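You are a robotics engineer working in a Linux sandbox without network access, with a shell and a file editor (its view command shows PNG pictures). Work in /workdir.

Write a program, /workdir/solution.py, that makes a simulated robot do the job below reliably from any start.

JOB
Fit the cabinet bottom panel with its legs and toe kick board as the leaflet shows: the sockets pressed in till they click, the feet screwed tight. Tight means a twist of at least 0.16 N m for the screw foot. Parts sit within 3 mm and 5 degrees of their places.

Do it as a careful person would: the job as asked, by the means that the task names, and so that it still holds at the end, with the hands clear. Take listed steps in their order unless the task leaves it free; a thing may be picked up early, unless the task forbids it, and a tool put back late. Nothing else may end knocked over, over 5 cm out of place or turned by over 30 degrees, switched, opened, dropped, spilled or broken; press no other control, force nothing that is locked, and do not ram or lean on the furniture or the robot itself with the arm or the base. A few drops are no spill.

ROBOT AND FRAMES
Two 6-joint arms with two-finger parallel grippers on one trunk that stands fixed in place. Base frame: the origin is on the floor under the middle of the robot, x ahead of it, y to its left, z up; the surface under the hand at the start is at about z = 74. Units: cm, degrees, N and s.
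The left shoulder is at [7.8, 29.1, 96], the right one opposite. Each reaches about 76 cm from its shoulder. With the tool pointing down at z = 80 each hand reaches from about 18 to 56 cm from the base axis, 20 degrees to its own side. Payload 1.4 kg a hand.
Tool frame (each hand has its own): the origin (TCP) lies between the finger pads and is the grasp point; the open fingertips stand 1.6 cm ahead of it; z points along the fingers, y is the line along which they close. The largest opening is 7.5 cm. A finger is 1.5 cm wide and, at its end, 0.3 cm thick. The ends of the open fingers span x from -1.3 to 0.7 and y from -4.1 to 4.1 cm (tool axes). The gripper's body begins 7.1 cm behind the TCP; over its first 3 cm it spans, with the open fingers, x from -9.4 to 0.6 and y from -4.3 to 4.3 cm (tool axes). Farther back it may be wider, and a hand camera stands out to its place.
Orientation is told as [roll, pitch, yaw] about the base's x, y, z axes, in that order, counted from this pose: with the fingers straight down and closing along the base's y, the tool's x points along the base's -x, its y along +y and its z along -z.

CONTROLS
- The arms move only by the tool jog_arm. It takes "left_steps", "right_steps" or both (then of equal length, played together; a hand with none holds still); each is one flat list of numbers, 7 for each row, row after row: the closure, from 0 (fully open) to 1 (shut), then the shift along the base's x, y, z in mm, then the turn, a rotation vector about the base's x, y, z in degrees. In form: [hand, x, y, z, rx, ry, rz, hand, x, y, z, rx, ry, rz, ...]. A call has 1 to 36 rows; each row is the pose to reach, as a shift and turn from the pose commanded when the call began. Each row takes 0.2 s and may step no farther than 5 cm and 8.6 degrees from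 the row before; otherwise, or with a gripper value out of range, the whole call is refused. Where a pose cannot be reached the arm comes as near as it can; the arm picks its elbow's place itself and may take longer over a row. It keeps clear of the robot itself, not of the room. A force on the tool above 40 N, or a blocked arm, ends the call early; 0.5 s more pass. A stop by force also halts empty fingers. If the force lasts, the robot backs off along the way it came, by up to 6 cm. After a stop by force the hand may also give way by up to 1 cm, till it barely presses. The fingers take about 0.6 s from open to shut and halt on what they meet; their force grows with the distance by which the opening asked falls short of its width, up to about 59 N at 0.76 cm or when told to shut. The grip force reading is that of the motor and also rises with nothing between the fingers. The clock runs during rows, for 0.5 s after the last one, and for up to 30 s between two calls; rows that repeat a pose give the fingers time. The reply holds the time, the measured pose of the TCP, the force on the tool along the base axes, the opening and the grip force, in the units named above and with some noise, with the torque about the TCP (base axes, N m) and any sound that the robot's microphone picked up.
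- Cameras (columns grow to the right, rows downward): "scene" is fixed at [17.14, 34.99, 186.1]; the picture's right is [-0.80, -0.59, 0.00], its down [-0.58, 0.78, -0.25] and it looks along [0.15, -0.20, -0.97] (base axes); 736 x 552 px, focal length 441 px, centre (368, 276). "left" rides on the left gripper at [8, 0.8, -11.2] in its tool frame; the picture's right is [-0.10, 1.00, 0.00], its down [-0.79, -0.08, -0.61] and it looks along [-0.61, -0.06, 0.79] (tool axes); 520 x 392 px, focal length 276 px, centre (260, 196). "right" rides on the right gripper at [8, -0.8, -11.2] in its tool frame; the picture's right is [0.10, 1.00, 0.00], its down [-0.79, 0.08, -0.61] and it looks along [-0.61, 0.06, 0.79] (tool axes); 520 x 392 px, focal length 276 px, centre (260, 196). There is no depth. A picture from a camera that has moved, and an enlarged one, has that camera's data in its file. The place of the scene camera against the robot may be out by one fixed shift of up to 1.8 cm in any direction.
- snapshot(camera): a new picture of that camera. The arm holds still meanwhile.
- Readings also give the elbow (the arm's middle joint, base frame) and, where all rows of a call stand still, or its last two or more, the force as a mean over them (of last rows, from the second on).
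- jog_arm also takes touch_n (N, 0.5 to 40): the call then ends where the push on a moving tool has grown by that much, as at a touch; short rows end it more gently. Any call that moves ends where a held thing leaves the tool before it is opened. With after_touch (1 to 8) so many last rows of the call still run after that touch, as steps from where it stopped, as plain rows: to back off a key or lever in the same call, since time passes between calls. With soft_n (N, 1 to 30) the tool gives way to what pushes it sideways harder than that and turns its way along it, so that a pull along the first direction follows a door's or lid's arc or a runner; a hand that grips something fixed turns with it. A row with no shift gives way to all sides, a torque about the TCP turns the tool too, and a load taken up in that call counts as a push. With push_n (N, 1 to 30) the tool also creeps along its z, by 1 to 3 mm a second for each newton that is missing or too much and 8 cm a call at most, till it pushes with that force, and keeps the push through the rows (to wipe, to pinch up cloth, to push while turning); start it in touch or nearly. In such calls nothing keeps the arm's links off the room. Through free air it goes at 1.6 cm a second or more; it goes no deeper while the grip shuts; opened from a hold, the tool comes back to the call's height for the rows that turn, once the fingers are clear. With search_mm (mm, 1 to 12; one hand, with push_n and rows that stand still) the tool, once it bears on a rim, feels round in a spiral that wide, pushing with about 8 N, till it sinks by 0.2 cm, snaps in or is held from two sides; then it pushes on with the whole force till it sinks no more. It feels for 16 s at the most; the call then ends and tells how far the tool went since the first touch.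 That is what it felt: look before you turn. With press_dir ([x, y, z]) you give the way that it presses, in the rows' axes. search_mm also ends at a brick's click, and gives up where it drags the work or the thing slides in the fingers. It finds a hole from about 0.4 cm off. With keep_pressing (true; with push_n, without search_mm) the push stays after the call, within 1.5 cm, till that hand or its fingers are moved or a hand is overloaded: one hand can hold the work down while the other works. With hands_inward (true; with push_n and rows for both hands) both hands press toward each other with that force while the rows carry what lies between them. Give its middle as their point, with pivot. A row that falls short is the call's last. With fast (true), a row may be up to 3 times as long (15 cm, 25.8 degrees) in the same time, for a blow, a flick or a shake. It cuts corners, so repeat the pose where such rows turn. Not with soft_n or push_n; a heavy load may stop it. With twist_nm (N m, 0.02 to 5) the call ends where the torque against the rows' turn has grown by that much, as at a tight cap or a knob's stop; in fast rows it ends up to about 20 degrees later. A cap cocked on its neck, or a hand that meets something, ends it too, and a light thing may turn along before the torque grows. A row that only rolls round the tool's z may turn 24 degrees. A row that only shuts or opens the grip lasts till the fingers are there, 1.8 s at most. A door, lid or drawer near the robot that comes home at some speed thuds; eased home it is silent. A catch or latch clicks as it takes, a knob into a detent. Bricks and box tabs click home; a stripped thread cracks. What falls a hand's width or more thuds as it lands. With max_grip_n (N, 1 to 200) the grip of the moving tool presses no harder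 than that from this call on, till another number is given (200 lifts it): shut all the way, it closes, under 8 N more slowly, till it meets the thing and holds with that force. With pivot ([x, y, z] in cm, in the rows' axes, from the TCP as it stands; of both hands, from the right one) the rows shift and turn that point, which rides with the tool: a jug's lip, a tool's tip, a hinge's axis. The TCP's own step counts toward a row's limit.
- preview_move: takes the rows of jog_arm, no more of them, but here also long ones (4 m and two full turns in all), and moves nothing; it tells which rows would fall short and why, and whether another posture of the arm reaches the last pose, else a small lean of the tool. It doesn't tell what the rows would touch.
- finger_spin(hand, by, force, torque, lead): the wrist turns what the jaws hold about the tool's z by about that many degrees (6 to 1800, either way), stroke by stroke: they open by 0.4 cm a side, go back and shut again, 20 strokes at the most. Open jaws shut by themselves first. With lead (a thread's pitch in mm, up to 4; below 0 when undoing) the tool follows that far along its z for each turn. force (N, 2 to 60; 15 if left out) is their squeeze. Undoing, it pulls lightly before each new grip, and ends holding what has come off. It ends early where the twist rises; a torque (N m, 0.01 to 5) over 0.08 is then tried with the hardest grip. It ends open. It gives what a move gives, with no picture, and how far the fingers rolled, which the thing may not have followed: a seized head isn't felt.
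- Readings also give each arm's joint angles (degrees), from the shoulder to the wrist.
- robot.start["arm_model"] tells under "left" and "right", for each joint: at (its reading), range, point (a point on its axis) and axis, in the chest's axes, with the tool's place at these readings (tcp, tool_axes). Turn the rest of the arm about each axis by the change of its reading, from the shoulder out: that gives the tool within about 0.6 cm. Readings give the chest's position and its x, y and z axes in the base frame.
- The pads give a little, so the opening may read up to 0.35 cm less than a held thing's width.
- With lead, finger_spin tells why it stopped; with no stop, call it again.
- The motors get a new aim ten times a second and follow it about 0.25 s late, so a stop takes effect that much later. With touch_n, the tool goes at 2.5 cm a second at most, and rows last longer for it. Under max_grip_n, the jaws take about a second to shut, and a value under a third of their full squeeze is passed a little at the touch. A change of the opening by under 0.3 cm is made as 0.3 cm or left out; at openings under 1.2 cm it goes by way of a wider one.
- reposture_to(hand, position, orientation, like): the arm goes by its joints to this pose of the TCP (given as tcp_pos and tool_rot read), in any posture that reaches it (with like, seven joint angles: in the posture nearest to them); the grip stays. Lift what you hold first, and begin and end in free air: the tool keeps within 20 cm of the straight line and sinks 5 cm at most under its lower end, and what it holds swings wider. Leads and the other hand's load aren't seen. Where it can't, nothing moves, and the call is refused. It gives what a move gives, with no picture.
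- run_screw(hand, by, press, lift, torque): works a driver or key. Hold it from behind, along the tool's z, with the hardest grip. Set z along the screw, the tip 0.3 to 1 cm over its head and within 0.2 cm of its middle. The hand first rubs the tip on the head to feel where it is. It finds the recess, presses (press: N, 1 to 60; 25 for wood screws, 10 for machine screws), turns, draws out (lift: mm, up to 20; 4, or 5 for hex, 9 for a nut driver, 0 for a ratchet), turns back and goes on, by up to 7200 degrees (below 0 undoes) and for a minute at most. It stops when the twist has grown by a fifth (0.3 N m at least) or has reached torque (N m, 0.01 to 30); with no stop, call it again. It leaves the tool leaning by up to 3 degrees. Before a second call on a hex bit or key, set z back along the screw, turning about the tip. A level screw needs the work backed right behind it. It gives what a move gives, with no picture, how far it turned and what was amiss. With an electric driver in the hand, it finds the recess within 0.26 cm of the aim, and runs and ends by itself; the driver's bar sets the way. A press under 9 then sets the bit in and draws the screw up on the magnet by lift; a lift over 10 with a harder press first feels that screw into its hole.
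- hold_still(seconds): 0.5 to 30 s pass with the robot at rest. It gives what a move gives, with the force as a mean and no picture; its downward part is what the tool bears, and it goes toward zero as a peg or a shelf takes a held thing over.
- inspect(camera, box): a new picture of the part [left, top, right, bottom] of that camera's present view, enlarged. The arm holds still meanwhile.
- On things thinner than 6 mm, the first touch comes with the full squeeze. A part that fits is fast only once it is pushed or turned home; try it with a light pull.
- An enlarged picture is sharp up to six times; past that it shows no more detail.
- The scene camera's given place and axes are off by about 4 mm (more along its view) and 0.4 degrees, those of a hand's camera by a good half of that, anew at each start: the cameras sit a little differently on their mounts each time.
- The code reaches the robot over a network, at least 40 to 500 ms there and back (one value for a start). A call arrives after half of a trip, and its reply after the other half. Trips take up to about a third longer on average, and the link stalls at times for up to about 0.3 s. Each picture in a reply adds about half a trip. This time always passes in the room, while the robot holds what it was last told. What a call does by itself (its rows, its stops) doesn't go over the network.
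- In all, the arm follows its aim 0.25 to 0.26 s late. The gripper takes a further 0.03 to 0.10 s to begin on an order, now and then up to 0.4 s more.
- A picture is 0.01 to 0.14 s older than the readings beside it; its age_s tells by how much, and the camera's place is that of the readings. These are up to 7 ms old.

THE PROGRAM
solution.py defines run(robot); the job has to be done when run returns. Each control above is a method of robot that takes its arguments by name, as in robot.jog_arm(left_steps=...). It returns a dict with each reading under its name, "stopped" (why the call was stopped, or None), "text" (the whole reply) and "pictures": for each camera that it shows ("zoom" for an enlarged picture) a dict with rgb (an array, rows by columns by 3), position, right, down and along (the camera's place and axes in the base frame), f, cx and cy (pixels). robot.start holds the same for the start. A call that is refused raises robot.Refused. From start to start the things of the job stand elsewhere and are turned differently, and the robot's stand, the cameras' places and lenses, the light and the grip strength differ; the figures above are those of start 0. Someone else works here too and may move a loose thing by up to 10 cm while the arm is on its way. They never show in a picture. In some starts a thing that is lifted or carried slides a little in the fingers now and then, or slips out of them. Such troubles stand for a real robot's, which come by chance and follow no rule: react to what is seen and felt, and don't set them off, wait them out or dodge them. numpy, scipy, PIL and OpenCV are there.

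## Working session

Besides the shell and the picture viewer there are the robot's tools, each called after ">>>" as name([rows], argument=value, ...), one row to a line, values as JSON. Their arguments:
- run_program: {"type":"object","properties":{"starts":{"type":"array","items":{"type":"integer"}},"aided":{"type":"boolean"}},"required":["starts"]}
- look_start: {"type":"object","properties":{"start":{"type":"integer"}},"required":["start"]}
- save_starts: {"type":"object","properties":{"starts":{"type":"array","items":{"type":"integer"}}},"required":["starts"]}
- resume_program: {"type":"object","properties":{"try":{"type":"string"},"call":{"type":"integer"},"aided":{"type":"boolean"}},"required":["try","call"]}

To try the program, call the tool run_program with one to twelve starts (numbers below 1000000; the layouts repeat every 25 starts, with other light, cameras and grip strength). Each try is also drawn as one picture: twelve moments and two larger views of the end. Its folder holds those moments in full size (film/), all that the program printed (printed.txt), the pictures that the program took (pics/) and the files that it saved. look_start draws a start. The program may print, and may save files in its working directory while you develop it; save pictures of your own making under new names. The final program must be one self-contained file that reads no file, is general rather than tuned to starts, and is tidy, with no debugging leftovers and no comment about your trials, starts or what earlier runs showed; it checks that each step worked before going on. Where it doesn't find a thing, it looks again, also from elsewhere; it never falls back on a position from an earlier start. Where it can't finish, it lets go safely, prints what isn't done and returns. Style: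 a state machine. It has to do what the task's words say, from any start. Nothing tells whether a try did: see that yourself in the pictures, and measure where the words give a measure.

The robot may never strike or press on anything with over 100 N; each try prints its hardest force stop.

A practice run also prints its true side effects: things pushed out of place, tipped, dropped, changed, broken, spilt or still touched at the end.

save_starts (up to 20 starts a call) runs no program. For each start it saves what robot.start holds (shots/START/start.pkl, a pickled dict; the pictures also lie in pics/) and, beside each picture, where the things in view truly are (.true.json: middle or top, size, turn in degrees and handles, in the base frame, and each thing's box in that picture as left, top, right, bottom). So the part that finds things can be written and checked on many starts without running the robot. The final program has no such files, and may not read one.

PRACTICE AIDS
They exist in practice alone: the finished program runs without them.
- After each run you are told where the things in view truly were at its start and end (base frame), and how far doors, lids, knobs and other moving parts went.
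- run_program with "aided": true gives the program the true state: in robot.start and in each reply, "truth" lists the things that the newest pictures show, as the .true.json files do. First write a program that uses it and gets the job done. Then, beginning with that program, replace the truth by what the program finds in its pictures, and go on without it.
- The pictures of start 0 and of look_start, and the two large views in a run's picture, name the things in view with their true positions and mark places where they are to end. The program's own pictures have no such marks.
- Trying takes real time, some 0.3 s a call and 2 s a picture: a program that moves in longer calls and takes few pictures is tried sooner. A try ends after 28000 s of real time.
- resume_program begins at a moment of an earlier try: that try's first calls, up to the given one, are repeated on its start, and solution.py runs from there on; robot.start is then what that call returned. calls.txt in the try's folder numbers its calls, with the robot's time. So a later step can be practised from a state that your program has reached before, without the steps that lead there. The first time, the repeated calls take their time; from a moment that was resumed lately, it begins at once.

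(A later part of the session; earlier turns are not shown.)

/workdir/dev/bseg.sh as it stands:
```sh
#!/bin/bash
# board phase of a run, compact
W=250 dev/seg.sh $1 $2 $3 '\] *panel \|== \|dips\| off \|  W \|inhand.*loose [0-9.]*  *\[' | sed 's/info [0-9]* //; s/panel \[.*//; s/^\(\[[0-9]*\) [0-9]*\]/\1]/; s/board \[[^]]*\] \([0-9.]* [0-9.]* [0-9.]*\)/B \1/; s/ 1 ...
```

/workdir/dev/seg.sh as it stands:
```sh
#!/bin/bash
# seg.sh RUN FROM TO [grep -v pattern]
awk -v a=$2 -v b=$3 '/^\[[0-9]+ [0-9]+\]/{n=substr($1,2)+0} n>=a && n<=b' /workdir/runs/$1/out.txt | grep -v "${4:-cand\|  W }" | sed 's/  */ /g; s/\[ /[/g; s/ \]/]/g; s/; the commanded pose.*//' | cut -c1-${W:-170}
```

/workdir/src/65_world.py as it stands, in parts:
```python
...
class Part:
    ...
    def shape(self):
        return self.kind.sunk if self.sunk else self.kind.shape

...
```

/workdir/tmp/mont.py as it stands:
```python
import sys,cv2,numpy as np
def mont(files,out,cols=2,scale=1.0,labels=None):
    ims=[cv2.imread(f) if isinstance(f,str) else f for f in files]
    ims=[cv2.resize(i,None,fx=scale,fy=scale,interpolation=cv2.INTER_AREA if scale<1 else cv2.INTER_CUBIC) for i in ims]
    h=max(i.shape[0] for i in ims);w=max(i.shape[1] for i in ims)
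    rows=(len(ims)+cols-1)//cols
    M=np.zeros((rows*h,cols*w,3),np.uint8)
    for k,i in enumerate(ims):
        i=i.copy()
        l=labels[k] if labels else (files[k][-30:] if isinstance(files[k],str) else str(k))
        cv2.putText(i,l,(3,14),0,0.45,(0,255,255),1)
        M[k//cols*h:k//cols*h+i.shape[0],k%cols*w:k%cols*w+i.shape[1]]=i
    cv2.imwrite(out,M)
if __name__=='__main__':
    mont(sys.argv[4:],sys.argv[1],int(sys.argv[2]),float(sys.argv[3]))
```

View /workdir/tmp/a.jpg

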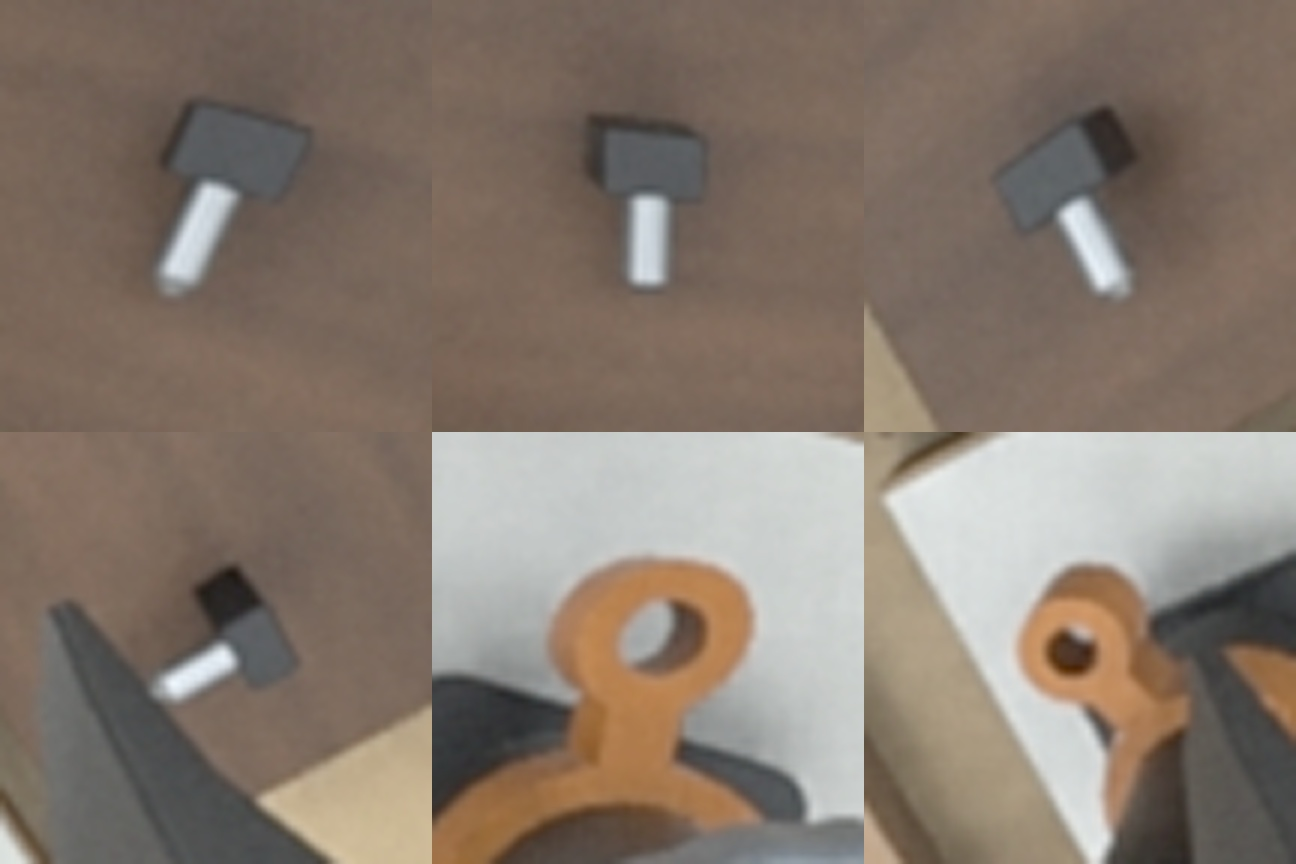

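```bash
cd /workdir && dev/bseg.sh 025_start12 250 372 | grep -v 'press -0.20\|seen\|move\|grasp\|lifted\|arrived\|measure\|facing\|yaw' | cut -c1-150; echo;  dev/bseg.sh 025_start14 358 394 | cut -c1-150;  echo;  dev/bseg.sh 025_start6 326 356 | cut -c1-150
```

```text
[253] inhand [-0.23 0.11 -1.13 1.21 0.37 -0.04] SLID
[254] B 0.74 0.40 0.63 [-0.21 0.05 3.92 1.35 -0.23 0.11] TRUE c 38.5 9.5 79.2 -90.0 c 38.8 30.4 79.2 -90.0 board [35.0, 20.1, 85.4] -90.0 
[257] B 0.67 0.42 0.60 [-0.17 0.02 2.47 0.39 1.2 -0.27] TRUE c 38.5 9.5 79.2 -90.0 c 38.8 30.4 79.2 -90.0 board [35.2, 20.1, 84.0] -90.0 
[258] work -> [-0.88 0.57 0.52 1.42 2.9 0.37] F 0.7
[258] ENTRY board 0 0.52 OUT 
[259] press 2.75 0 -> [-0.85 0.48 2.8 0.03 0.08 0.06] F -0.0
[261] B 0.76 0.38 0.57 [-0.82 0.46 2.8 0.12 0.12 0.07] TRUE c 38.6 9.5 79.2 -89.0 c 38.8 30.4 79.2 -90.0 board [34.5, 20.6, 84.4] -90.0 
[263] inhand [-0.15 -0.03 0.8 -0.3 0.18 0.71] SLID
[264] B 0.53 0.40 0.63 [-0.18 0.24 3.25 -0.2 -0.13 0.43] TRUE c 38.6 9.5 79.2 -89.0 c 38.8 30.4 79.2 -90.0 board [35.3, 20.3, 84.1] -90.0 
[267] B 0.55 0.40 0.60 [-0.15 0.01 2.41 0.19 -0.05 -0.06] TRUE c 38.6 9.5 79.2 -89.0 c 38.8 30.4 79.2 -90.0 board [35.3, 20.0, 83.3] -90.0 
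[268] work -> [-0.44 0.4 0.74 1.11 2.1 0.18] F 1.3
[269] press 0.45 5 -> [-0.41 0.37 -0.11 0.71 0.18 -0.19] F -0.4
[269] ENTRY board 1 -0.11 IN 
[270] B 0.58 0.40 0.60 [-0.3 0.44 -0.13 0.85 -0.52 0.04] TRUE c 38.4 9.6 79.2 -97.0 c 38.7 30.6 79.3 -98.0 board [35.1, 20.4, 80.7] -91.0 
[271] press -0.11 0 -> [-0.28 0.07 -0.12 0.47 -0.25 -0.07] F -0.0
[272] B 0.66 0.40 0.57 [-0.23 0.11 -0.13 0.58 -0.94 0.28] TRUE c 38.5 9.5 79.2 -95.0 c 38.7 30.5 79.2 -93.0 board [35.1, 20.1, 80.8] -90.0 
[273] press -0.11 0 -> [-0.36 -0.03 -0.1 0.47 -0.15 -0.11] F -0.0
[274] B 0.73 0.40 0.60 [-0.28 0.03 -0.13 0.56 -0.85 0.26] TRUE c 38.5 9.5 79.2 -93.0 c 38.6 30.5 79.2 -92.0 board [35.1, 20.1, 80.8] -90.0 
[275] press -0.10 0 -> [-0.29 0.11 -0.19 0.37 -0.25 0.13] F -0.1
[280] B 0.69 1.00 0.84 [-0.32 0. -0.01 0.01 -0.31 0.19] TRUE c 38.5 9.5 79.2 -92.0 c 38.6 30.5 79.2 -92.0 board [35.2, 20.1, 80.6] -90.0
[290] B 0.81 0.47 0.66 [-0.22 0.03 5.09 0.51 -0.92 0.29] TRUE c 38.4 9.5 79.2 -91.0 c 38.6 30.5 79.2 -91.0 board [35.2, 20.1, 85.7] -90.0 
[293] B 0.85 0.51 0.67 [-0.09 -0.1 2.65 0.05 -0.18 -0.15] TRUE c 38.4 9.5 79.2 -91.0 c 38.6 30.5 79.2 -91.0 board [35.4, 19.9, 83.3] -91.0 
[294] work -> [-0. 0.03 1.22 0.24 1.09 -0.09] F 3.7
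[295] press 0.92 5 -> [-0.02 0.06 1.18 0.06 0.18 0.03] F 4.9
[295] ENTRY board 0 1.18 OUT 
[296] press 2.75 0 -> [-0.21 0.15 2.6 0.12 0.58 -0.05] F -0.1
[298] B 0.75 0.52 0.73 [-0.24 0.16 2.59 0.23 0.89 0.09] TRUE c 38.5 9.5 79.2 -95.0 c 38.7 30.5 79.2 -93.0 board [35.3, 20.2, 83.3] -91.0 
[301] B 0.75 0.51 0.71 [-0.11 0.11 2.47 0.01 0.22 0.11] TRUE c 38.5 9.5 79.2 -95.0 c 38.7 30.5 79.2 -93.0 board [35.4, 20.2, 83.2] -90.0 
[302] work -> [-0.36 0.27 0.76 0.61 1.9 0.2] F 1.5
[303] press 0.46 5 -> [-0.43 0.2 -0.08 0.09 0.22 -0.01] F 0.1
[303] ENTRY board 1 -0.08 IN 
[304] B 0.83 0.51 0.67 [-0.36 0.22 -0.09 -0.02 -0.11 0.17] TRUE c 38.4 9.6 79.2 -95.0 c 38.6 30.6 79.2 -95.0 board [35.1, 20.3, 80.7] -91.0 
[305] press -0.08 0 -> [-0.37 0.14 -0.08 -0. 0.02 -0.05] F -0.0
[306] B 0.83 0.51 0.67 [-0.33 0.19 -0.1 -0.1 -0.28 0.11] TRUE c 38.4 9.6 79.2 -94.0 c 38.6 30.6 79.2 -95.0 board [35.1, 20.3, 80.7] -91.0 
[307] press -0.08 0 -> [-0.41 -0.07 -0.06 -0.03 -0.06 -0.02] F -0.0
[308] B 0.83 0.50 0.65 [-0.34 -0.03 -0.08 -0.14 -0.39 0.08] TRUE c 38.4 9.5 79.2 -91.0 c 38.6 30.5 79.2 -92.0 board [35.1, 20.0, 80.7] -91.0 
[309] press -0.06 0 -> [-0.35 0.01 -0.08 0.07 -0.17 0.01] F -0.0
[314] B 0.67 1.00 0.85 [-0.36 0.04 -0.01 0.04 -0.35 0.11] TRUE c 38.4 9.5 79.2 -91.0 c 38.6 30.5 79.2 -92.0 board [35.1, 20.1, 80.6] -91.0
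[324] B 0.75 0.50 0.67 [-0.21 -0.02 5.07 0.11 -0.74 0.] TRUE c 38.4 9.5 79.2 -91.0 c 38.6 30.5 79.2 -92.0 board [35.3, 20.0, 85.7] -91.0 
[327] B 0.82 0.52 0.69 [-0.07 -0.01 2.49 0.26 -0.14 0.05] TRUE c 38.4 9.5 79.2 -91.0 c 38.6 30.5 79.2 -92.0 board [35.4, 20.0, 83.1] -91.0 
[328] work -> [-0.38 0.31 0.76 0.81 2.03 0.12] F 1.0
[329] press 0.46 5 -> [-0.41 0.34 -0.02 0.09 0.26 0.12] F 0.3
[329] ENTRY board 0 -0.02 IN 
[330] B 0.78 0.51 0.67 [-0.38 0.29 -0.04 0.19 0.12 0.14] TRUE c 38.4 9.6 79.2 -95.0 c 38.6 30.6 79.2 -96.0 board [35.1, 20.3, 80.6] -91.0 
[331] press -0.02 0 -> [-0.37 0.16 -0.02 -0.01 -0.05 -0.1] F -0.0
[332] B 0.76 0.52 0.66 [-0.36 0.24 -0.04 0.11 -0.08 0.14] TRUE c 38.4 9.6 79.2 -95.0 c 38.6 30.6 79.2 -95.0 board [35.1, 20.3, 80.6] -91.0 
[333] press -0.02 0 -> [-0.39 -0.01 0.01 -0.03 -0.04 -0.1] F -0.0
[334] B 0.71 0.52 0.66 [-0.38 0.07 -0.01 0.07 -0.1 0.1] TRUE c 38.4 9.5 79.2 -92.0 c 38.6 30.5 79.2 -93.0 board [35.1, 20.1, 80.6] -91.0 
[335] press 0.01 0 -> [-0.38 0.04 -0.04 -0.02 -0.04 -0.09] F -0.0
[340] B 0.79 1.00 0.86 [-0.39 0.07 -0.01 0.06 0.05 0.13] TRUE c 38.4 9.5 79.2 -92.0 c 38.6 30.5 79.2 -92.0 board [35.1, 20.1, 80.6] -91.0
[350] B 0.82 0.50 0.68 [-0.39 0.03 5.05 0.16 -0.22 -0.12] TRUE c 38.4 9.5 79.2 -92.0 c 38.6 30.5 79.2 -92.0 board [35.1, 20.1, 85.7] -91.0 
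[353] B 0.77 0.51 0.69 [-0.14 0.03 2.6 0.22 0.05 -0.13] TRUE c 38.4 9.5 79.2 -92.0 c 38.6 30.5 79.2 -92.0 board [35.4, 20.0, 83.2] -91.0 
[354] work -> [-0.02 0.01 1.19 -0.12 1.27 0.23] F 3.5
[355] press 0.89 5 -> [-0.19 -0.16 0.84 -0.79 0.62 0.26] F 3.4
[355] ENTRY board 0 0.84 IN 
[357] B 0.77 0.52 0.66 [-0.37 0.09 0.01 0.18 0.05 0.38] TRUE c 38.5 9.5 79.2 -93.0 c 38.6 30.5 79.2 -92.0 board [35.1, 20.1, 80.7] -90.0 
[358] press 0.02 0 -> [-0.33 0.06 0.02 0.4 0.04 0.08] F 0.0
[359] B 0.75 0.52 0.66 [-0.36 0.1 0. 0.15 -0.08 0.36] TRUE c 38.5 9.5 79.2 -93.0 c 38.6 30.5 79.2 -92.0 board [35.1, 20.2, 80.7] -90.0 
[360] press 0.02 0 -> [-0.34 0.05 0.01 0.4 0.04 -0.01] F 0.0
[361] B 0.75 0.52 0.67 [-0.36 0.1 -0.01 0.16 -0.07 0.35] TRUE c 38.5 9.5 79.2 -93.0 c 38.6 30.5 79.2 -92.0 board [35.1, 20.2, 80.7] -90.0 
[362] press 0.02 0 -> [-0.35 0.02 0.02 0.4 0.04 -0.02] F 0.0
[363] B 0.76 0.52 0.66 [-0.36 0.1 0. 0.16 -0.07 0.35] TRUE c 38.5 9.5 79.2 -93.0 c 38.6 30.5 79.2 -92.0 board [35.1, 20.2, 80.7] -90.0 
[364] press 0.02 0 -> [-0.37 -0.04 0.05 0.39 0.04 -0.02] F 0.0
[365] B 0.74 0.52 0.67 [-0.37 0.09 0.03 0.17 -0.06 0.37] TRUE c 38.5 9.5 79.2 -93.0 c 38.6 30.5 79.2 -92.0 board [35.1, 20.1, 80.7] -90.0 
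[366] press 0.02 0 -> [-0.38 -0.14 0.03 0.38 -0.04 0.01] F 0.0
[367] press 0.03 0 -> [-0.37 -0.08 0.02 0.38 -0.05 0.11] F 0.0
[372] B 0.71 1.00 0.85 [-0.33 0.01 -0.01 0.01 -0.3 0.31] TRUE c 38.5 9.5 79.2 -92.0 c 38.6 30.5 79.2 -91.0 board [35.1, 20.1, 80.6] -90.0

[358] grasp [-0.01 0. 0.1 -0.17 -0.1 -0.1] 1.17 [-0.03 -0.02 0.07 -0.19 -0. -0.2]
[359] lifted [0.01 -0.06 -0.02 -0.1 0.03 0.03] F -0.0
[361] arrived [0.07 0.1 0.12 0.06 -0.37 0.29] [2] [20.97 -0.72 127.42 48.62 75.93 -68.74]
[362] inhand [-0.7 0.09 -1.82 1.15 1.12 -0.12] SLID
[363] B 0.62 0.40 0.56 [0. 0.3 3.31 1.25 0.1 0.59] TRUE c 33.9 30.6 79.2 -91.0 c 33.9 9.5 79.2 -88.0 board [30.6, 20.2, 85.8] -90.0 
[365] inhand [-0.7 0.07 0.07 0.86 0.78 -0.08] SLID
[366] B 0.47 0.40 0.54 [-0.27 0.1 2.5 1.37 1.12 0.17] TRUE c 33.9 30.6 79.2 -91.0 c 33.9 9.5 79.2 -88.0 board [30.5, 20.1, 84.9] -90.0 
[369] B 0.35 0.36 0.53 [0.48 0.19 2.38 -0.09 0.13 -0.4] TRUE c 33.9 30.6 79.2 -91.0 c 33.9 9.5 79.2 -88.0 board [31.0, 20.2, 84.8] -90.0 
[370] work -> [-0.11 -0.19 1.48 -0.77 1.4 0.01] F 5.0
[371] press 1.18 5 -> [-1.12 -0.03 0.68 0.04 1.98 0.06] F 0.8
[371] ENTRY board 0 0.68 OUT 
[372] press 2.75 0 -> [-1.24 0.03 2.64 -0.08 0.38 0.26] F -0.0
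[374] B 0.26 0.36 0.46 [-0.6 0.12 2.65 -0.21 0. 0.5] TRUE c 34.0 30.6 79.2 -91.0 c 33.9 9.5 79.2 -86.0 board [30.0, 20.1, 85.0] -90.0 
[377] B 0.23 0.37 0.50 [0.59 0.14 2.5 0.01 -0.21 0.69] TRUE c 34.0 30.6 79.2 -91.0 c 33.9 9.5 79.2 -86.0 board [31.2, 20.1, 84.9] -90.0 
[378] work -> [-0.08 -0.04 1.38 -0.47 1.53 0.08] F 3.6
[379] press 1.08 5 -> [-0.63 -0.17 0.88 -0.79 1.25 0.17] F 2.6
[379] ENTRY board 1 0.88 IN 
[380] press -0.20 2 -> [-1.24 0.35 -0.2 1.26 1.29 0.23] F 0.9
[381] B 0.78 0.33 0.56 [-0.64 0.22 -0.15 1.37 0.92 1.28] TRUE c 33.8 30.6 79.3 -92.0 c 33.9 9.4 79.2 -84.0 board [30.1, 20.4, 82.2] -89.0 
[382] press -0.20 0 -> [-1.23 0.43 -0.12 0.84 0.21 0.14] F 0.5
[383] B 0.59 0.41 0.54 [-0.73 0.22 -0.11 1.15 0.05 1.27] TRUE c 33.8 30.6 79.3 -92.0 c 33.9 9.4 79.2 -84.0 board [30.0, 20.4, 82.3] -90.0 
[384] press -0.20 0 -> [-1.23 0.35 -0.15 0.83 0.21 0.14] F 0.3
[385] B 0.66 0.41 0.55 [-0.58 0.22 -0.14 1.22 -0.25 0.99] TRUE c 33.8 30.6 79.3 -91.0 c 33.9 9.4 79.2 -84.0 board [30.0, 20.4, 82.2] -89.0 
[386] press -0.20 0 -> [-1.26 0.16 -0.15 0.82 0.12 0.17] F 0.2
[387] B 0.61 0.41 0.55 [-0.71 0.05 -0.14 1.13 -0.18 1.47] TRUE c 33.8 30.6 79.3 -91.0 c 33.9 9.4 79.2 -84.0 board [30.0, 20.3, 82.3] -90.0 
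[388] press -0.15 0 -> [-1.21 0.48 -0.21 0.83 -0.09 0.23] F -0.0
[393] B 0.38 1.00 0.46 [0.44 0.1 0. 0.23 0.06 -0.49] TRUE c 33.6 30.6 79.7 -91.0 c 33.8 9.4 79.3 -84.0 board [29.2, 20.2, 80.5] -91.0

[326] lifted [-0.04 -0.03 -0.2 0.09 0.18 -0.13] F -0.4
[328] arrived [-0.03 -0.15 -0.06 -0.19 0.03 -0.11] [2] [49.96 57.48 41.01 62.68 74.31 -41.07]
[329] inhand [-0.61 -0.1 -1.46 -1.12 0.48 0.25] SLID
[330] B 0.90 0.20 0.40 [0.02 1.07 3.46 -1.41 0.09 0.13] TRUE c 43.7 4.6 79.2 -90.0 c 43.8 25.6 79.2 -90.0 board [40.3, 15.2, 85.5] -90.0 
[332] inhand [-0.63 0.09 0.35 1.03 0.71 0.05] SLID
[333] B 0.93 0.19 0.44 [-0.22 -0.31 2.38 0.27 0.03 0.29] TRUE c 43.7 4.6 79.2 -90.0 c 43.8 25.6 79.2 -90.0 board [40.2, 13.9, 84.1] -90.0 
[334] work -> [-0.41 -1.45 -0.34 -3.2 2.37 -0.33] F 1.7
[334] ENTRY board 0 -0.34 OUT 
[335] press 2.75 0 -> [-0.57 -1.48 2.45 -0.73 0.14 0.08] F -0.8
[337] B 0.96 0.19 0.44 [-0.36 -1.76 2.46 -0.91 0.2 -0.45] TRUE c 43.8 4.6 79.2 -91.0 c 43.8 25.6 79.2 -90.0 board [40.0, 12.6, 84.1] -90.0 
[339] arrived [0.17 -0.1 0.39 -0.08 -0.28 -0.1] [2] [49.17 53.98 44.27 62.42 73.9 -41.99]
[341] B 0.87 0.19 0.38 [0.31 -0.01 5.38 -0.14 -0.57 0.] TRUE c 43.8 4.6 79.2 -91.0 c 43.8 25.6 79.2 -90.0 board [40.6, 14.2, 87.0] -90.0 
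[343] inhand [-0.25 0.06 0.85 0.57 0.31 -0.64] SLID
[344] B 0.89 0.20 0.44 [-0.21 -0.85 3.16 0.02 -0.27 -0.09] TRUE c 43.8 4.6 79.2 -91.0 c 43.8 25.6 79.2 -90.0 board [40.3, 14.0, 83.5] -90.0 
[346] inhand [-0.77 -0.21 -2.06 -2.6 1.01 0.14] SLID
[347] B 0.94 0.20 0.43 [0.29 0.83 0.72 -2.63 0.21 -0.34] TRUE c 43.8 4.6 79.2 -91.0 c 43.8 25.6 79.2 -90.0 board [40.6, 14.8, 83.2] -90.0 
[349] work -> [-0.81 -1.94 -0.99 -4.33 2.94 -0.37] F 0.7
[349] ENTRY board 1 -0.99 OUT 
[350] press 2.75 0 -> [-0.83 -2.04 2.59 -0.37 0.09 -0.18] F -0.0
[351] inhand [-0.33 0.14 2.01 1.5 0.18 -0.24] SLID
[352] B 0.95 0.18 0.39 [-1.33 -3.02 4.59 1.05 -0.11 0.26] TRUE c 43.8 4.6 79.2 -91.0 c 43.8 25.6 79.2 -90.0 board [39.3, 11.8, 85.0] -90.0 
[354] inhand [-0.58 -0.09 -2.04 -1.08 0.75 -0.3] SLID
[355] B 0.93 0.19 0.41 [0.55 0.94 0.74 -1.12 0.06 -0.49] TRUE c 43.8 4.6 79.2 -91.0 c 43.8 25.6 79.2 -90.0 board [40.8, 14.8, 83.3] -90.0 
```

```bash
cd /workdir && python - <<'E'
import cv2,numpy as np,glob
L=[]
for r,k in (('025_start0','k0319'),('025_start2','k0276'),('025_start4','k0354'),('025_start12','k0280'),('025_start1','k0255'),('025_start14','k0393')):
    im=cv2.imread(f'runs/{r}/{k}_board.jpg'); h,w=im.shape[:2]; im=im[h//6:h*5//6,w//6:w*5//6]
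    L.append(cv2.resize(im,(640,480)))
cv2.imwrite('tmp/a.jpg',np.r_[np.concatenate(L[:3],1),np.concatenate(L[3:],1)])
E
cat src/30_vision.py
```

```text
# ---------------------------------------------------------------- pictures

Fit = namedtuple('Fit', 'frame information support cover score')


class View:
    """One picture, the pose of its camera, and the colour that white has in it."""

    def __init__(self, picture, white=None, correction=np.eye(4)):
        axes = np.array([picture['right'], picture['down'], picture['along']], float).T
        self.frame = correction @ pose(picture['position'], Rotation.from_matrix(axes).as_matrix())
        self.focal, self.centre = picture['f'], np.array([picture['cx'], picture['cy']], float)
        self.rgb = np.asarray(picture['rgb'], np.float32)
        self.white = white
        self.hidden = np.zeros(self.rgb.shape[:2], np.uint8)
        self._colours = {}

    @property
    def eye(self):
        return self.frame[:3, 3]

    def project(self, points):
        local = (np.asarray(points, float) - self.eye) @ self.frame[:3, :3]
        return self.centre + self.focal * local[..., :2] / np.maximum(local[..., 2:], 0.5)

    def lift(self, pixels, height):
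        """Where the rays through these pixels pass a height."""
        flat = (np.asarray(pixels, float) - self.centre) / self.focal
        rays = flat @ self.frame[:3, :2].T + self.frame[:3, 2]
        return self.eye + rays * (height - self.eye[2]) / np.minimum(rays[..., 2:], -1e-3)

    def pixels_per_cm(self, point):
        return self.focal / max((point - self.eye) @ self.frame[:3, 2], 1.0)

    def shows(self, points, border=0):
        pixels = self.project(points)
        return ((pixels > border) & (pixels < np.array(self.hidden.shape[::-1]) - border)).all(-1)

    def box(self, point, span):
        """The part of the picture about span (cm) high round a point."""
        size = np.array(self.hidden.shape[::-1])
        half = size / 2 * np.clip(span * self.pixels_per_cm(point) / size[1], 1 / 6, 1)
        middle = np.clip(self.project(point), half, size - half)
        return [int(round(edge)) for edge in np.r_[middle - half, middle + half]]

    def colour(self, name):
        """For each pixel, how much it looks like the named material."""
        if name not in self._colours:
            smooth = (cv2.GaussianBlur(self.rgb, (0, 0), 0.8) + 3) / (self.white + 3)
            red, green, blue = np.log(smooth).transpose(2, 0, 1)
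            self._colours[name] = COLOURS[name](smooth.mean(-1), red - green, blue - green).astype(np.float32)
        return self._colours[name]

    def polygon(self, points, origin=(0, 0)):
        return cv2.convexHull(np.clip((self.project(points) - origin - 0.5) * 16, -1e6, 1e6).astype(np.int32))

    def paint(self, mask, shape, frame, origin=(0, 0)):
        """Marks what the shape covers in a mask whose corner lies at origin."""
        for solid in shape.solids:
            layer = cv2.fillConvexPoly(np.zeros_like(mask), self.polygon(apply(frame, solid.corners), origin), 1, shift=4)
            for hole in solid.holes:
                if hole.low[0, 2] <= solid.low[0, 2]:
                    near, far = (cv2.fillConvexPoly(np.zeros_like(mask), self.polygon(apply(frame, rim), origin), 1, shift=4)
                                 for rim in (hole.high, hole.low))
                    layer[near & far > 0] = 0
            mask |= layer
        return mask

    def mask(self, things, grow=2):
        """The pixels that the robot or one of these (shape, pose) pairs hides."""
        mask = np.zeros_like(self.hidden)
        for shape, frame in things:
            if self.shows(apply(frame, shape.corners), -100).any():
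                self.paint(mask, shape, frame)
        return cv2.dilate(mask, np.ones((2 * grow + 1,) * 2, np.uint8)) | self.hidden


COLOURS = {
    'white': lambda light, red, blue: ramp(light, 0.42, 0.6) * ramp(blue, -0.22, -0.12) * ramp(red, 0.2, 0.12),
    'black': lambda light, red, blue: ramp(light, 0.42, 0.3) * ramp(red - blue - 0.5 * ramp(light, 0.3, 0.08), 0.42, 0.22),
    'orange': lambda light, red, blue: ramp(red - blue + 0.8 * light, 1.08, 1.4) * ramp(red, 0.22, 0.32),
    'grey': lambda light, red, blue: ramp(red - blue, 0.3, 0.1) * ramp(light, 0.12, 0.22) * ramp(light, 0.85, 0.72),
    'brown': lambda light, red, blue: ramp(red + 0.6 * blue, 0.04, 0.1) * ramp(light, 0.58, 0.47) * ramp(red, 0.13, 0.2) * ramp(blue, -0.8, -0.6),
    'wood': lambda light, red, blue: ramp(blue, -0.13, -0.21) * ramp(light, 0.25, 0.35),
    'pink': lambda light, red, blue: ramp(red + 0.6 * blue, 0.025, 0.06) * ramp(light, 0.42, 0.52) * ramp(red, 0.4, 0.3),
}


def sample(image, pixels):
    return map_coordinates(image, [pixels[..., 1] - 0.5, pixels[..., 0] - 0.5], order=1, mode='nearest')


def template(view, shape, frame):
    """The pixels that a shape covers, those in a band round it, and the corner of both."""
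    band = max(2, round(0.25 * view.pixels_per_cm(apply(frame, shape.middle))))
    pixels = np.clip(view.project(apply(frame, shape.corners)), -400, 1100)
    origin = np.floor(pixels.min(0)).astype(int) - band - 1
    size = np.ceil(pixels.max(0)).astype(int) + band + 1 - origin
    inside = view.paint(np.zeros(size[::-1], np.uint8), shape, frame, origin)
    around = cv2.dilate(inside, cv2.getStructuringElement(cv2.MORPH_ELLIPSE, (2 * band + 1,) * 2)) - inside
    return inside.astype(np.float32), around.astype(np.float32), origin


def match(view, shape, frame, reach, hidden):
    """Slides a shape's outline over the picture, up to reach (cm) each way: best score and shift in pixels."""
    inside, around, origin = template(view, shape, frame)
    reach = int(reach * view.pixels_per_cm(apply(frame, shape.middle)))
    size = tuple(int(n) + 2 * reach for n in inside.shape[::-1])
    cut = np.float32([[1, 0, reach - origin[0]], [0, 1, reach - origin[1]]])
    free = cv2.warpAffine((1 - hidden).astype(np.float32), cut, size, flags=cv2.INTER_NEAREST)
    colour = cv2.warpAffine(view.colour(shape.colour), cut, size, flags=cv2.INTER_NEAREST) * free
    inner, outer = (cv2.matchTemplate(colour, kernel, cv2.TM_CCORR)
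                    / (0.9 * cv2.matchTemplate(free, kernel, cv2.TM_CCORR) + 0.1 * kernel.sum() + 1e-6)
                    for kernel in (inside, around))
    _, best, _, at = cv2.minMaxLoc(inner - 0.8 * outer)
    return best, np.array(at) - reach


def slid(view, shape, frame, shift):
    """The pose, moved at its height so that its picture moves by shift."""
    middle = apply(frame, shape.middle)
    return shifted(frame, view.lift(view.project(middle) + shift, middle[2]) - middle)


def find_edges(view, shape, frame, reach, hidden):
    """Pairs the shape's visible edge points with the steps in the picture near them."""
    points, outward, outline = shape.seen_from(apply(inv(frame), view.eye))
    pixels = view.project(apply(frame, points))
    normals = unit(view.project(apply(frame, points + 0.01 * outward)) - pixels)
    usable = view.shows(apply(frame, points), 3) & (sample(hidden, pixels) == 0)
    cover = usable[outline].mean() if outline.any() else 0.0
    points, outline, pixels, normals = points[usable], outline[usable], pixels[usable], normals[usable]
    steps = np.arange(-reach - 2, reach + 2.1, 0.5)
    line = pixels[:, None] + steps[:, None] * normals[:, None]
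    along = 0.7 * normals[:, None, ::-1] * [1, -1]
    profile = np.stack([sample(view.rgb[..., c], line + along) + sample(view.rgb[..., c], line - along)
                        for c in range(3)], -1) / 2
    slope = norm(profile[:, 5:-3] - profile[:, 3:-5]) / view.white.mean()
    own = sample(view.colour(shape.colour), line)
    before, after = own[:, :-8], own[:, 8:]
    fitting = np.where(outline[:, None], np.clip(before - after, 0, 1) + 0.24 * before, before * after)
    peak = (slope >= np.roll(slope, 1, 1)) & (slope >= np.roll(slope, -1, 1))
    peak[:, [0, -1]] = False
    merit = np.sqrt(slope) * fitting * peak * np.exp(-0.5 * (steps[4:-4] / reach) ** 2) * (sample(hidden, line[:, 4:-4]) == 0)
    row, best = np.arange(len(points)), np.clip(merit.argmax(1), 1, merit.shape[1] - 2)
    left, mid, right = (slope[row, best + k] for k in (-1, 0, 1))
    offset = steps[4:-4][best] + 0.5 * np.clip(0.5 * (left - right) / (left - 2 * mid + right - 1e-9), -1, 1)
    weight = ramp(mid, 0.015, 0.15) * ramp(fitting[row, best], 0.05, 0.4) * (merit[row, best] > 0)
    return points, pixels + offset[:, None] * normals, normals, weight, outline, cover


def fit(view, shape, frame, spread, hidden=None, reach=0.5, axes=np.eye(3), expected=None):
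    """Moves a pose till the shape's edges lie on those of the picture.

    spread: how far the pose may lie from the expected one, along and about the given axes.
    """
    hidden = view.hidden if hidden is None else hidden
    centred = pose(shape.middle)
    expected = (frame if expected is None else expected) @ centred
    both = np.kron(np.eye(2), axes)
    prior = both @ np.diag(1 / np.square(spread)) @ both.T
    scale = view.pixels_per_cm(apply(frame, shape.middle))
    reaches = np.round(np.geomspace(max(reach * scale, 3), 2, 5 if reach * scale > 5 else 3))
    for pixels in reaches:
        points, found, normals, strength, outline, cover = find_edges(view, shape, frame, pixels, hidden)
        if strength.sum() < 6:
            return Fit(frame, np.zeros((6, 6)), 0.0, cover, 0.0)
        tolerance = 0.22 * pixels
        for _ in range(4):
            world, middle = apply(frame, points), frame @ centred
            at = view.project(world)
            miss = ((found - at) * normals).sum(1)
            local = np.c_[normals * view.focal, -(normals * (at - view.centre)).sum(1)]
            pull = local @ view.frame[:3, :3].T / ((world - view.eye) @ view.frame[:3, 2])[:, None]
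            slopes = np.c_[pull, np.radians(np.cross(world - middle[:3, 3], pull))]
            weight = strength / (1 + (miss / tolerance) ** 2) / tolerance ** 2 * min(1, 60 / strength.sum())
            information = slopes.T @ (slopes * weight[:, None])
            step = np.linalg.solve(information + prior, slopes.T @ (weight * miss) - prior @ step_between(expected, middle))
            frame = nudged(middle, step) @ inv(centred)
    good = (abs(miss) < max(0.8, 0.06 * scale)) & (strength > 0.3)
    support = good[outline].mean() if outline.any() else 0.0
    return Fit(frame, information, support, cover, match(view, shape, frame, 0, hidden)[0])
```

View /workdir/tmp/a.jpg

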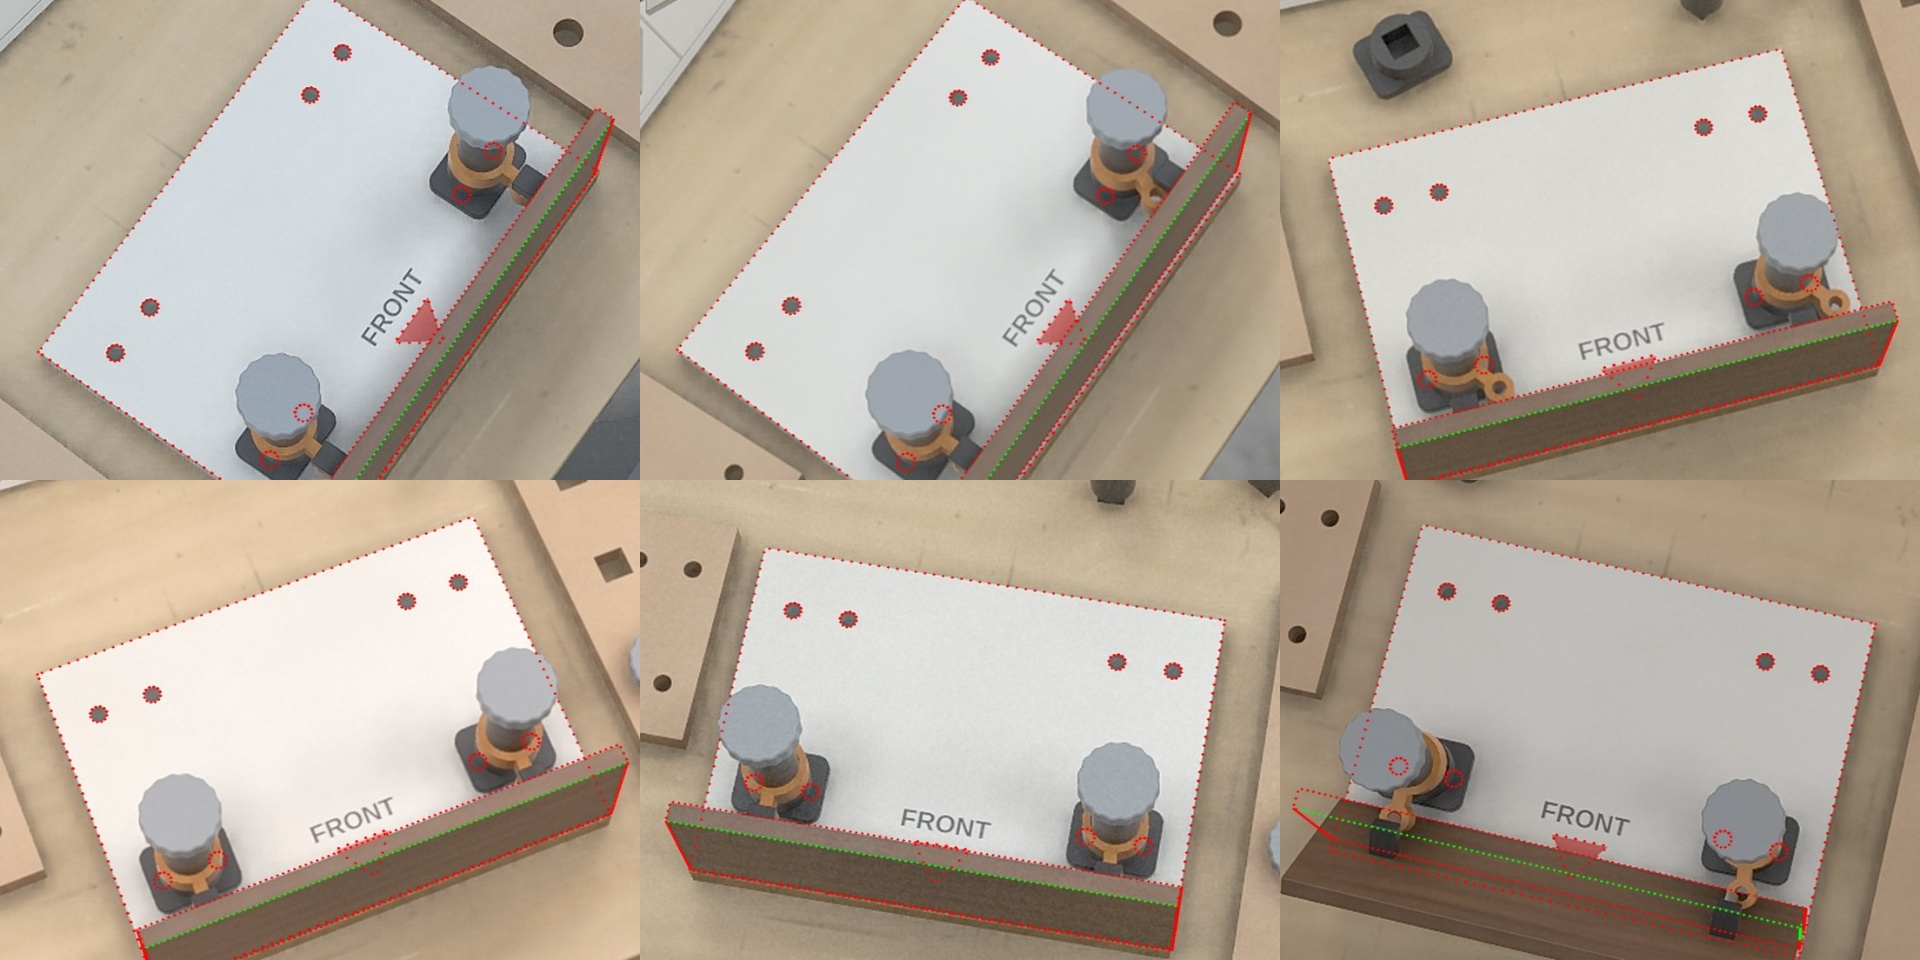

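```bash
cd /workdir && W=200 dev/seg.sh 025_start14 1 66 | head -40; cat src/60_survey.py
```

```text
[4 3] == CALIBRATE ('socket', 2)
[7 9] cal left [8.46 19.37 88.49 71.61 85.11 -96.57] [-1.07 -0.76 -0.1 -0.06 2.03 -1.27] 0.85 0.95 [-0.17 0.22 0.39 0.05 -0.01 -0.02]
[9 12] cal left [-43.97 -17.82 139.51 60.83 49.78 -66.66] [0.03 -0.02 0.03 0.51 0.35 0.11] 0.85 0.77 [-0.01 -0.1 0.03 0.11 -0.04 -0.04]
[11 15] cal left [-8.1 20.6 95.34 71.67 65.69 22.] [0.09 -0.24 0.05 -0.69 -0.29 0.14] 0.82 0.88 [0.11 -0.07 0.01 -0.11 -0.06 0.07]
[13 18] cal left [27.47 -18.14 136.96 39.75 100.86 24.05] [0.14 0.08 0.02 -0.21 -0.37 -0.07] 0.86 0.92 [0.06 -0.02 0.01 -0.08 0.01 0.02]
[15 21] cal left [22.36 -20.12 138.55 38.23 95.08 62.74] [0.03 0.11 -0.02 0.19 -0.07 0.24] 0.86 0.92 [0.11 -0.02 0.03 -0.02 -0.04 -0.03]
[17 24] cal left [42.12 20.35 96.51 69.89 114.09 102.09] [0.06 0.1 0.05 0.36 -0.08 0.02] 0.91 0.94 [0.11 -0.02 -0.07 -0.07 -0.01 0.06]
[17 24] errors [0.12 -0.4 0.54 -1.64 0.15 1.21 0.07 0.05 0.06 0.67 0.81 0.6 0.24 1.31 0.28 0.11 -0.18 -0.01 -0.05 0.01 -0. -0.06 0.01 -0.04] [-0.11 0.1 0.42 -0. -0.08 -0.03] [[0.74 0.07 -0.05 -0.94 0.
 [-0.51 2.09 0.48 1.23 1.11 1.15]
 [-0.25 -2.36 0.08 -0.67 -0.24 -0.06]
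 [-0.55 -1.31 -0.27 -0.46 0.16 -0.74]
 [0. 0.42 -0.1 -0.13 -0.14 1.11]
 [0.48 0.97 0.49 1.69 -0.11 0.27]]
[21 34] cal right [51.14 52.18 40.71 66.83 82.29 -96.56] [-0.36 1.36 -0.61 -1.19 2.01 -1.17] 0.42 0.95 [-0.11 0.02 0.21 -0.07 -0.11 0.06]
[23 37] cal right [65.68 48.21 50.34 62.25 107.41 -9.58] [-0.38 1.57 -0.68 -0.76 1.41 -0.97] 0.58 0.90 [0.05 -0.03 -0.01 0.06 -0.09 -0.06]
[25 39] cal right [68.16 55.59 39.67 68.13 109.39 50.18] [-0.07 0.92 0.59 -0.52 0.63 -0.94] 0.51 0.87 [-0.03 -0.04 0.03 -0.01 -0.04 0.05]
[27 42] cal right [47.3 57.18 35.39 69.12 71.11 82.78] [-0.5 -3.6 -0.05 -1.58 1.78 -1.52] 0.95 0.86 [-0.08 -0.09 -0.01 -0.03 -0.06 0.07]
[29 45] cal right [67.72 9.21 116.94 16.26 102.32 43.17] [0.05 0.12 -0.26 -0.03 0.23 -0.13] 0.43 0.92 [0.02 -0.07 0.03 0. -0.08 0.]
[31 47] cal right [53.45 8.23 116.83 16.97 83.79 20.58] [-0.41 2.76 -0.81 0.08 -0.06 -0.23] 0.34 0.92 [-0.01 -0.08 -0.01 -0.1 -0.1 0.07]
[31 47] errors [-0.78 -2.94 3.87 -2.85 -0.05 -2.01 0.07 0.06 0.09 0.4 0.56 0.6 -0.1 -1.33 -0.64 -0.04 -0.29 -0.1 0.06 0.03 0.01 0.14 0.23 -0.12] [-0.1 -0.06 0.21 -0.06 -0.19 0.05] [[0.83 0.22 -0.99 -0
 [0.26 6.35 0.86 -0.16 0.97 0.61]
 [-1.14 -75.85 -0.1 1.88 0.12 -0.5]]
[31 47] SETBACK the right camera does not find the panel
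[31 47] == RECOVER ('socket', 2)
[34 50] == FIND_PANEL ('socket', 2)
[38 53] == CALIBRATE ('socket', 2)
[40 57] cal left [-42.38 -19. 139.85 60.16 50.29 -64.83] [-0.19 0.02 0.11 0.27 0.22 -0.15] 0.85 0.76 [0.03 0. 0.02 0.09 -0.02 -0.04]
[42 60] cal left [20.43 19.54 88.51 73. 95.14 -85.99] [-0.13 0.24 -0.41 -0.28 1.16 -0.08] 0.85 0.88 [-0.07 0.1 -0.09 0.08 -0.04 -0.03]
[44 64] cal left [-8.06 20.5 95.35 71.83 65.81 22.22] [0.18 0.02 -0.02 -0.39 -0.2 0.4] 0.82 0.88 [0.06 -0.06 0.03 -0.08 -0.04 0.09]
[46 67] cal left [10.19 -20.08 138.31 38.89 83.48 37.71] [0.06 -0.13 -0.07 0.1 0. 0.04] 0.87 0.87 [0.03 -0.07 0.03 0.11 -0.01 -0.1]
[48 69] cal left [22.59 -20.16 138.47 38.5 95.31 62.84] [0.02 -0. -0.04 0.14 -0.08 0.12] 0.88 0.85 [0.07 -0.05 0.02 0. -0.06 -0.04]
[50 71] cal left [42.35 10.11 109.67 60.45 114.48 86.13] [0.08 -0.08 0.09 0.08 -0.16 0.09] 0.91 0.90 [0.04 -0.03 -0.05 -0.02 -0.01 0.01]
[50 71] errors [0.27 -0.64 0.8 -1.57 0.11 1.2 0.07 0.06 0.03 0.57 0.71 0.6 0.28 1.31 0.27 0.03 -0.14 -0.03 -0.03 0.02 -0. -0.18 -0.02 -0.07] [-0.1 0.09 0.43 -0.07 -0.16 -0.17] [[-0.03 -0.16 0.92 1.42 
 [0.12 0.68 -0.07 -2.15 0.46 -0.67]
 [-0.48 1.14 -0.15 -0.35 0.43 1.29]
 [0.07 -1.49 -0.29 -0.02 -0.11 -0.]
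 [-0.01 0.02 -0.89 0.11 -0.24 0.27]
 [0.31 -0.32 0.61 0. -0.1 0.62]]
[53 79] cal right [32.73 29.34 85.85 43.3 55.91 -25.66] [-0.86 0.1 -0.71 -0.03 -0.4 -0.02] 0.51 0.92 [-0.04 -0.08 -0.02 -0.08 -0.07 0.06]
[55 81] cal right [53.73 8.54 117.02 17.22 83.64 20.49] [-0.12 3.05 -0.14 0.61 -0.66 -0.02] 0.35 0.90 [-0.03 -0.02 0.02 -0.12 -0.12 0.1]


# ---------------------------------------------------------------- finding things

ON_TABLE, LYING = [1, 1, 0.15, 0.5, 0.5, 8], [1, 1, 0.2, 4, 4, 8]


def upright(frame, height):
    return pose([*frame[:2, 3], height], rot_about('z', yaw_of(frame)))


def best_match(view, shape, frames, reach, hidden):
    """The best fitting of several poses, slid to where it fits, and its score."""
    matches = [match(view, shape, frame, reach, hidden) for frame in frames]
    best = int(np.argmax([score for score, _ in matches]))
    return slid(view, shape, frames[best], matches[best][1]), matches[best][0]


def turned(shape, frame, angles):
    """The pose turned about the upright through the shape's middle."""
    middle = pose(apply(frame, shape.middle))
    return [middle @ turn('z', angle) @ inv(middle) @ frame for angle in angles]


def white_in(view, panel):
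    """The colour of the panel's face."""
    points = np.array(list(itertools.product(np.arange(-7, 7), np.arange(-10, 10), [0])))
    points = apply(panel, points)
    pixels = view.project(points[view.shows(points, 2)])
    pixels = pixels[sample(view.hidden, pixels) == 0]
    return np.array([np.percentile(sample(view.rgb[..., c], pixels), 60) for c in range(3)])


class SceneCamera:
    """The fixed camera; the panel tells its height and what is white."""

    def __init__(self, robot):
        self.robot, self.correction, self.white, self.wide = robot, np.eye(4), None, None

    def look(self):
        self.wide = View(self.robot.snapshot(camera='scene')['pictures']['scene'], self.white, self.correction)
        return self.wide

    def zoom(self, point, span):
        """An enlarged picture about span (cm) high round a point."""
        box = self.wide.box(point, span)
        return View(self.robot.inspect(camera='scene', box=box)['pictures']['zoom'], self.white, self.correction)

    def find_panel(self):
        """The panel's pose, or None."""
        view = self.look()
        grid = np.stack(np.meshgrid(np.arange(10, 85, 0.5), np.arange(-60, 60, 0.5), [PANEL_Z], indexing='ij'), -1)[:, :, 0]
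        blue = sample(view.rgb[..., 2], view.project(grid))
        contrast = cv2.blur(blue, (60, 44)) - cv2.blur(blue, (72, 56))
        panel = pose(grid[np.unravel_index(contrast.argmax(), contrast.shape)])
        self.white = white_in(view, panel)
        view = self.zoom(panel[:3, 3], 48)
        panel, _ = best_match(view, PANEL, turned(PANEL, panel, range(-20, 21, 4)), 3, view.hidden)
        found = max((fit(view, PANEL, frame, [2, 2, 1.5, 0.4, 0.4, 5], reach=1.0) for frame in turned(PANEL, panel, (0, 180))),
                    key=lambda result: result.support)
        if found.support < 0.5:
            return None
        middle = found.frame[:3, 3]
        self.correction = shifted(self.correction, (middle - view.eye) * (PANEL_Z - middle[2]) / (middle - view.eye)[2])
        return upright(pose(view.lift(view.project(middle), PANEL_Z), found.frame[:3, :3]), PANEL_Z)


def camera_in_tool(side):
    along, right = np.array([-0.61, -0.06 * side, 0.79]), np.array([-0.1 * side, 1, 0])
    return pose([8, 0.8 * side, -11.2], Rotation.from_matrix(np.array([right, np.cross(along, right), along]).T).as_matrix())


def viewpoints(arm, point, distances, obstacles, lowest):
    """Free tool poses from which the hand's camera looks at a point, just past the fingertips."""
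    heading, tilt, roll, distance = np.array(list(itertools.product(range(-180, 180, 15), range(-15, 70, 10), (-20, 0, 20), distances))).T
    axes = tool_axes(heading, tilt) @ rot_about('x', roll)
    camera = camera_in_tool(arm.side)
    tools = pose(point - (axes @ (camera[:3, 3] + distance[:, None] * (camera[:3, :3] @ unit(np.array([0, -0.25, 1]))))[..., None])[..., 0], axes)
    tools = tools[(tools[:, 2, 3] > lowest) & (joint_margin(arm.joints_near(tools)) > 15)]
    if len(tools):
        tools = tools[clearance(*robot_points(arm.side, tools, FULL_OPENING), obstacles.supports + obstacles.others, table=True) > 2.9]
    return tools


def calibration_poses(arm, panel, obstacles, count=6):
    """Views of the panel that tell the most about the arm's errors, in an order that keeps the way short."""
    tools = viewpoints(arm, panel[:3, 3], (26, 33, 41, 50), obstacles, TABLE_Z + 15)
    tools = tools[::len(tools) // 250 + 1]
    if len(tools) < count:
        return tools
    joints, slopes = arm.joints_near(tools), []
    for tool, angles in zip(tools, joints):
        turning = jacobian(arm.side, angles, panel[:3, 3]).T * np.c_[[np.radians(100) / 0.06] * 3 + [1 / 0.12] * 3]
        shifting = np.r_[np.eye(3) / 0.06, np.zeros((3, 3))]
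        blur = max(norm(apply(tool, camera_in_tool(arm.side)[:3, 3]) - panel[:3, 3]) / 33, 1) ** 2
        slopes.append(np.c_[turning, turning * weight_torques(arm.side, angles), shifting] * ERROR_SPREAD[:15] / blur)
    known, chosen = np.eye(15), []
    for _ in range(count):
        chosen.append(max(set(range(len(tools))) - set(chosen), key=lambda k: np.linalg.slogdet(known + slopes[k].T @ slopes[k])[1]))
        known = known + slopes[chosen[-1]].T @ slopes[chosen[-1]]
    order = min(itertools.permutations(chosen), key=lambda order: abs(np.diff([arm.joints, *joints[list(order)]], axis=0)).max(1).sum())
    return tools[list(order)]


def calibrate(arm, panel, obstacles, things):
    """Fits the arm's errors and its camera's mount to several views of the panel and of its own fingertips."""
    sightings, mounts = [], []

    def misses(errors):
        parts = [(errors - ERROR_MEAN) / ERROR_SPREAD]
        for joints, seen, weight in sightings:
            frame = true_tool(arm.side, joints, errors) @ nudged(np.eye(4), errors[18:]) @ arm.mount @ seen
            parts.append(weight @ step_between(panel, frame))
        return np.concatenate(parts)

    for tool in calibration_poses(arm, panel, obstacles):
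        travel(arm, tool, obstacles)
        view, tool = arm.look(), arm.tool
        if not sightings:
            arm.white = view.white = white_in(view, panel)
        hidden = view.mask(things, 5)
        guess, _ = best_match(view, PANEL, turned(PANEL, panel, range(-6, 7, 3)), 4 if len(sightings) < 3 else 2, hidden)
        found = fit(view, PANEL, guess, [2, 2, 1.5, 3, 3, 4], hidden, reach=1.6)
        roots = cv2.dilate(view.paint(np.zeros_like(hidden), gripper_body(arm.width), tool), np.ones((13, 13), np.uint8))
        tips = fit(view, fingertips(arm.width), tool, [0.3, 0.3, 0.3, 0.2, 0.2, 0.2], roots, 0.5, tool[:3, :3])
        debug('cal', arm.name, arm.joints, step_between(panel, found.frame), '%.2f %.2f' % (found.support, tips.support), step_between(np.eye(4), inv(tips.frame) @ tool))
        if found.support > 0.5:
            spread = np.linalg.inv(found.information + 1e-3 * np.eye(6)) + np.diag([0.04] * 3 + [0.1] * 3) ** 2
            correction = tool @ nudged(np.eye(4), arm.errors[18:]) @ arm.mount
            sightings.append((arm.joints, inv(correction) @ found.frame, np.linalg.cholesky(np.linalg.inv(spread)).T))
        if tips.support > 0.75:
            mounts.append(step_between(np.eye(4), inv(tips.frame) @ tool @ nudged(np.eye(4), arm.errors[18:]) @ arm.mount))
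            arm.mount = nudged(np.eye(4), np.median(mounts, 0))
        arm.errors = least_squares(misses, arm.errors, x_scale=ERROR_SPREAD, loss='soft_l1', f_scale=2, max_nfev=8).x
    debug('errors', arm.errors, np.median(mounts, 0), misses(arm.errors)[24:].reshape(-1, 6))
    return len(sightings) >= 4
```

```bash
cd /workdir && ls runs/025_start14/pics | grep 'right.png' | head -8; python tmp/mont.py tmp/a.jpg 3 1 $(ls runs/025_start14/pics/*_right.png | sed -n 2,7p)
```

```text
000_right.png
026_right.png
028_right.png
031_right.png
033_right.png
036_right.png
038_right.png
064_right.png
```

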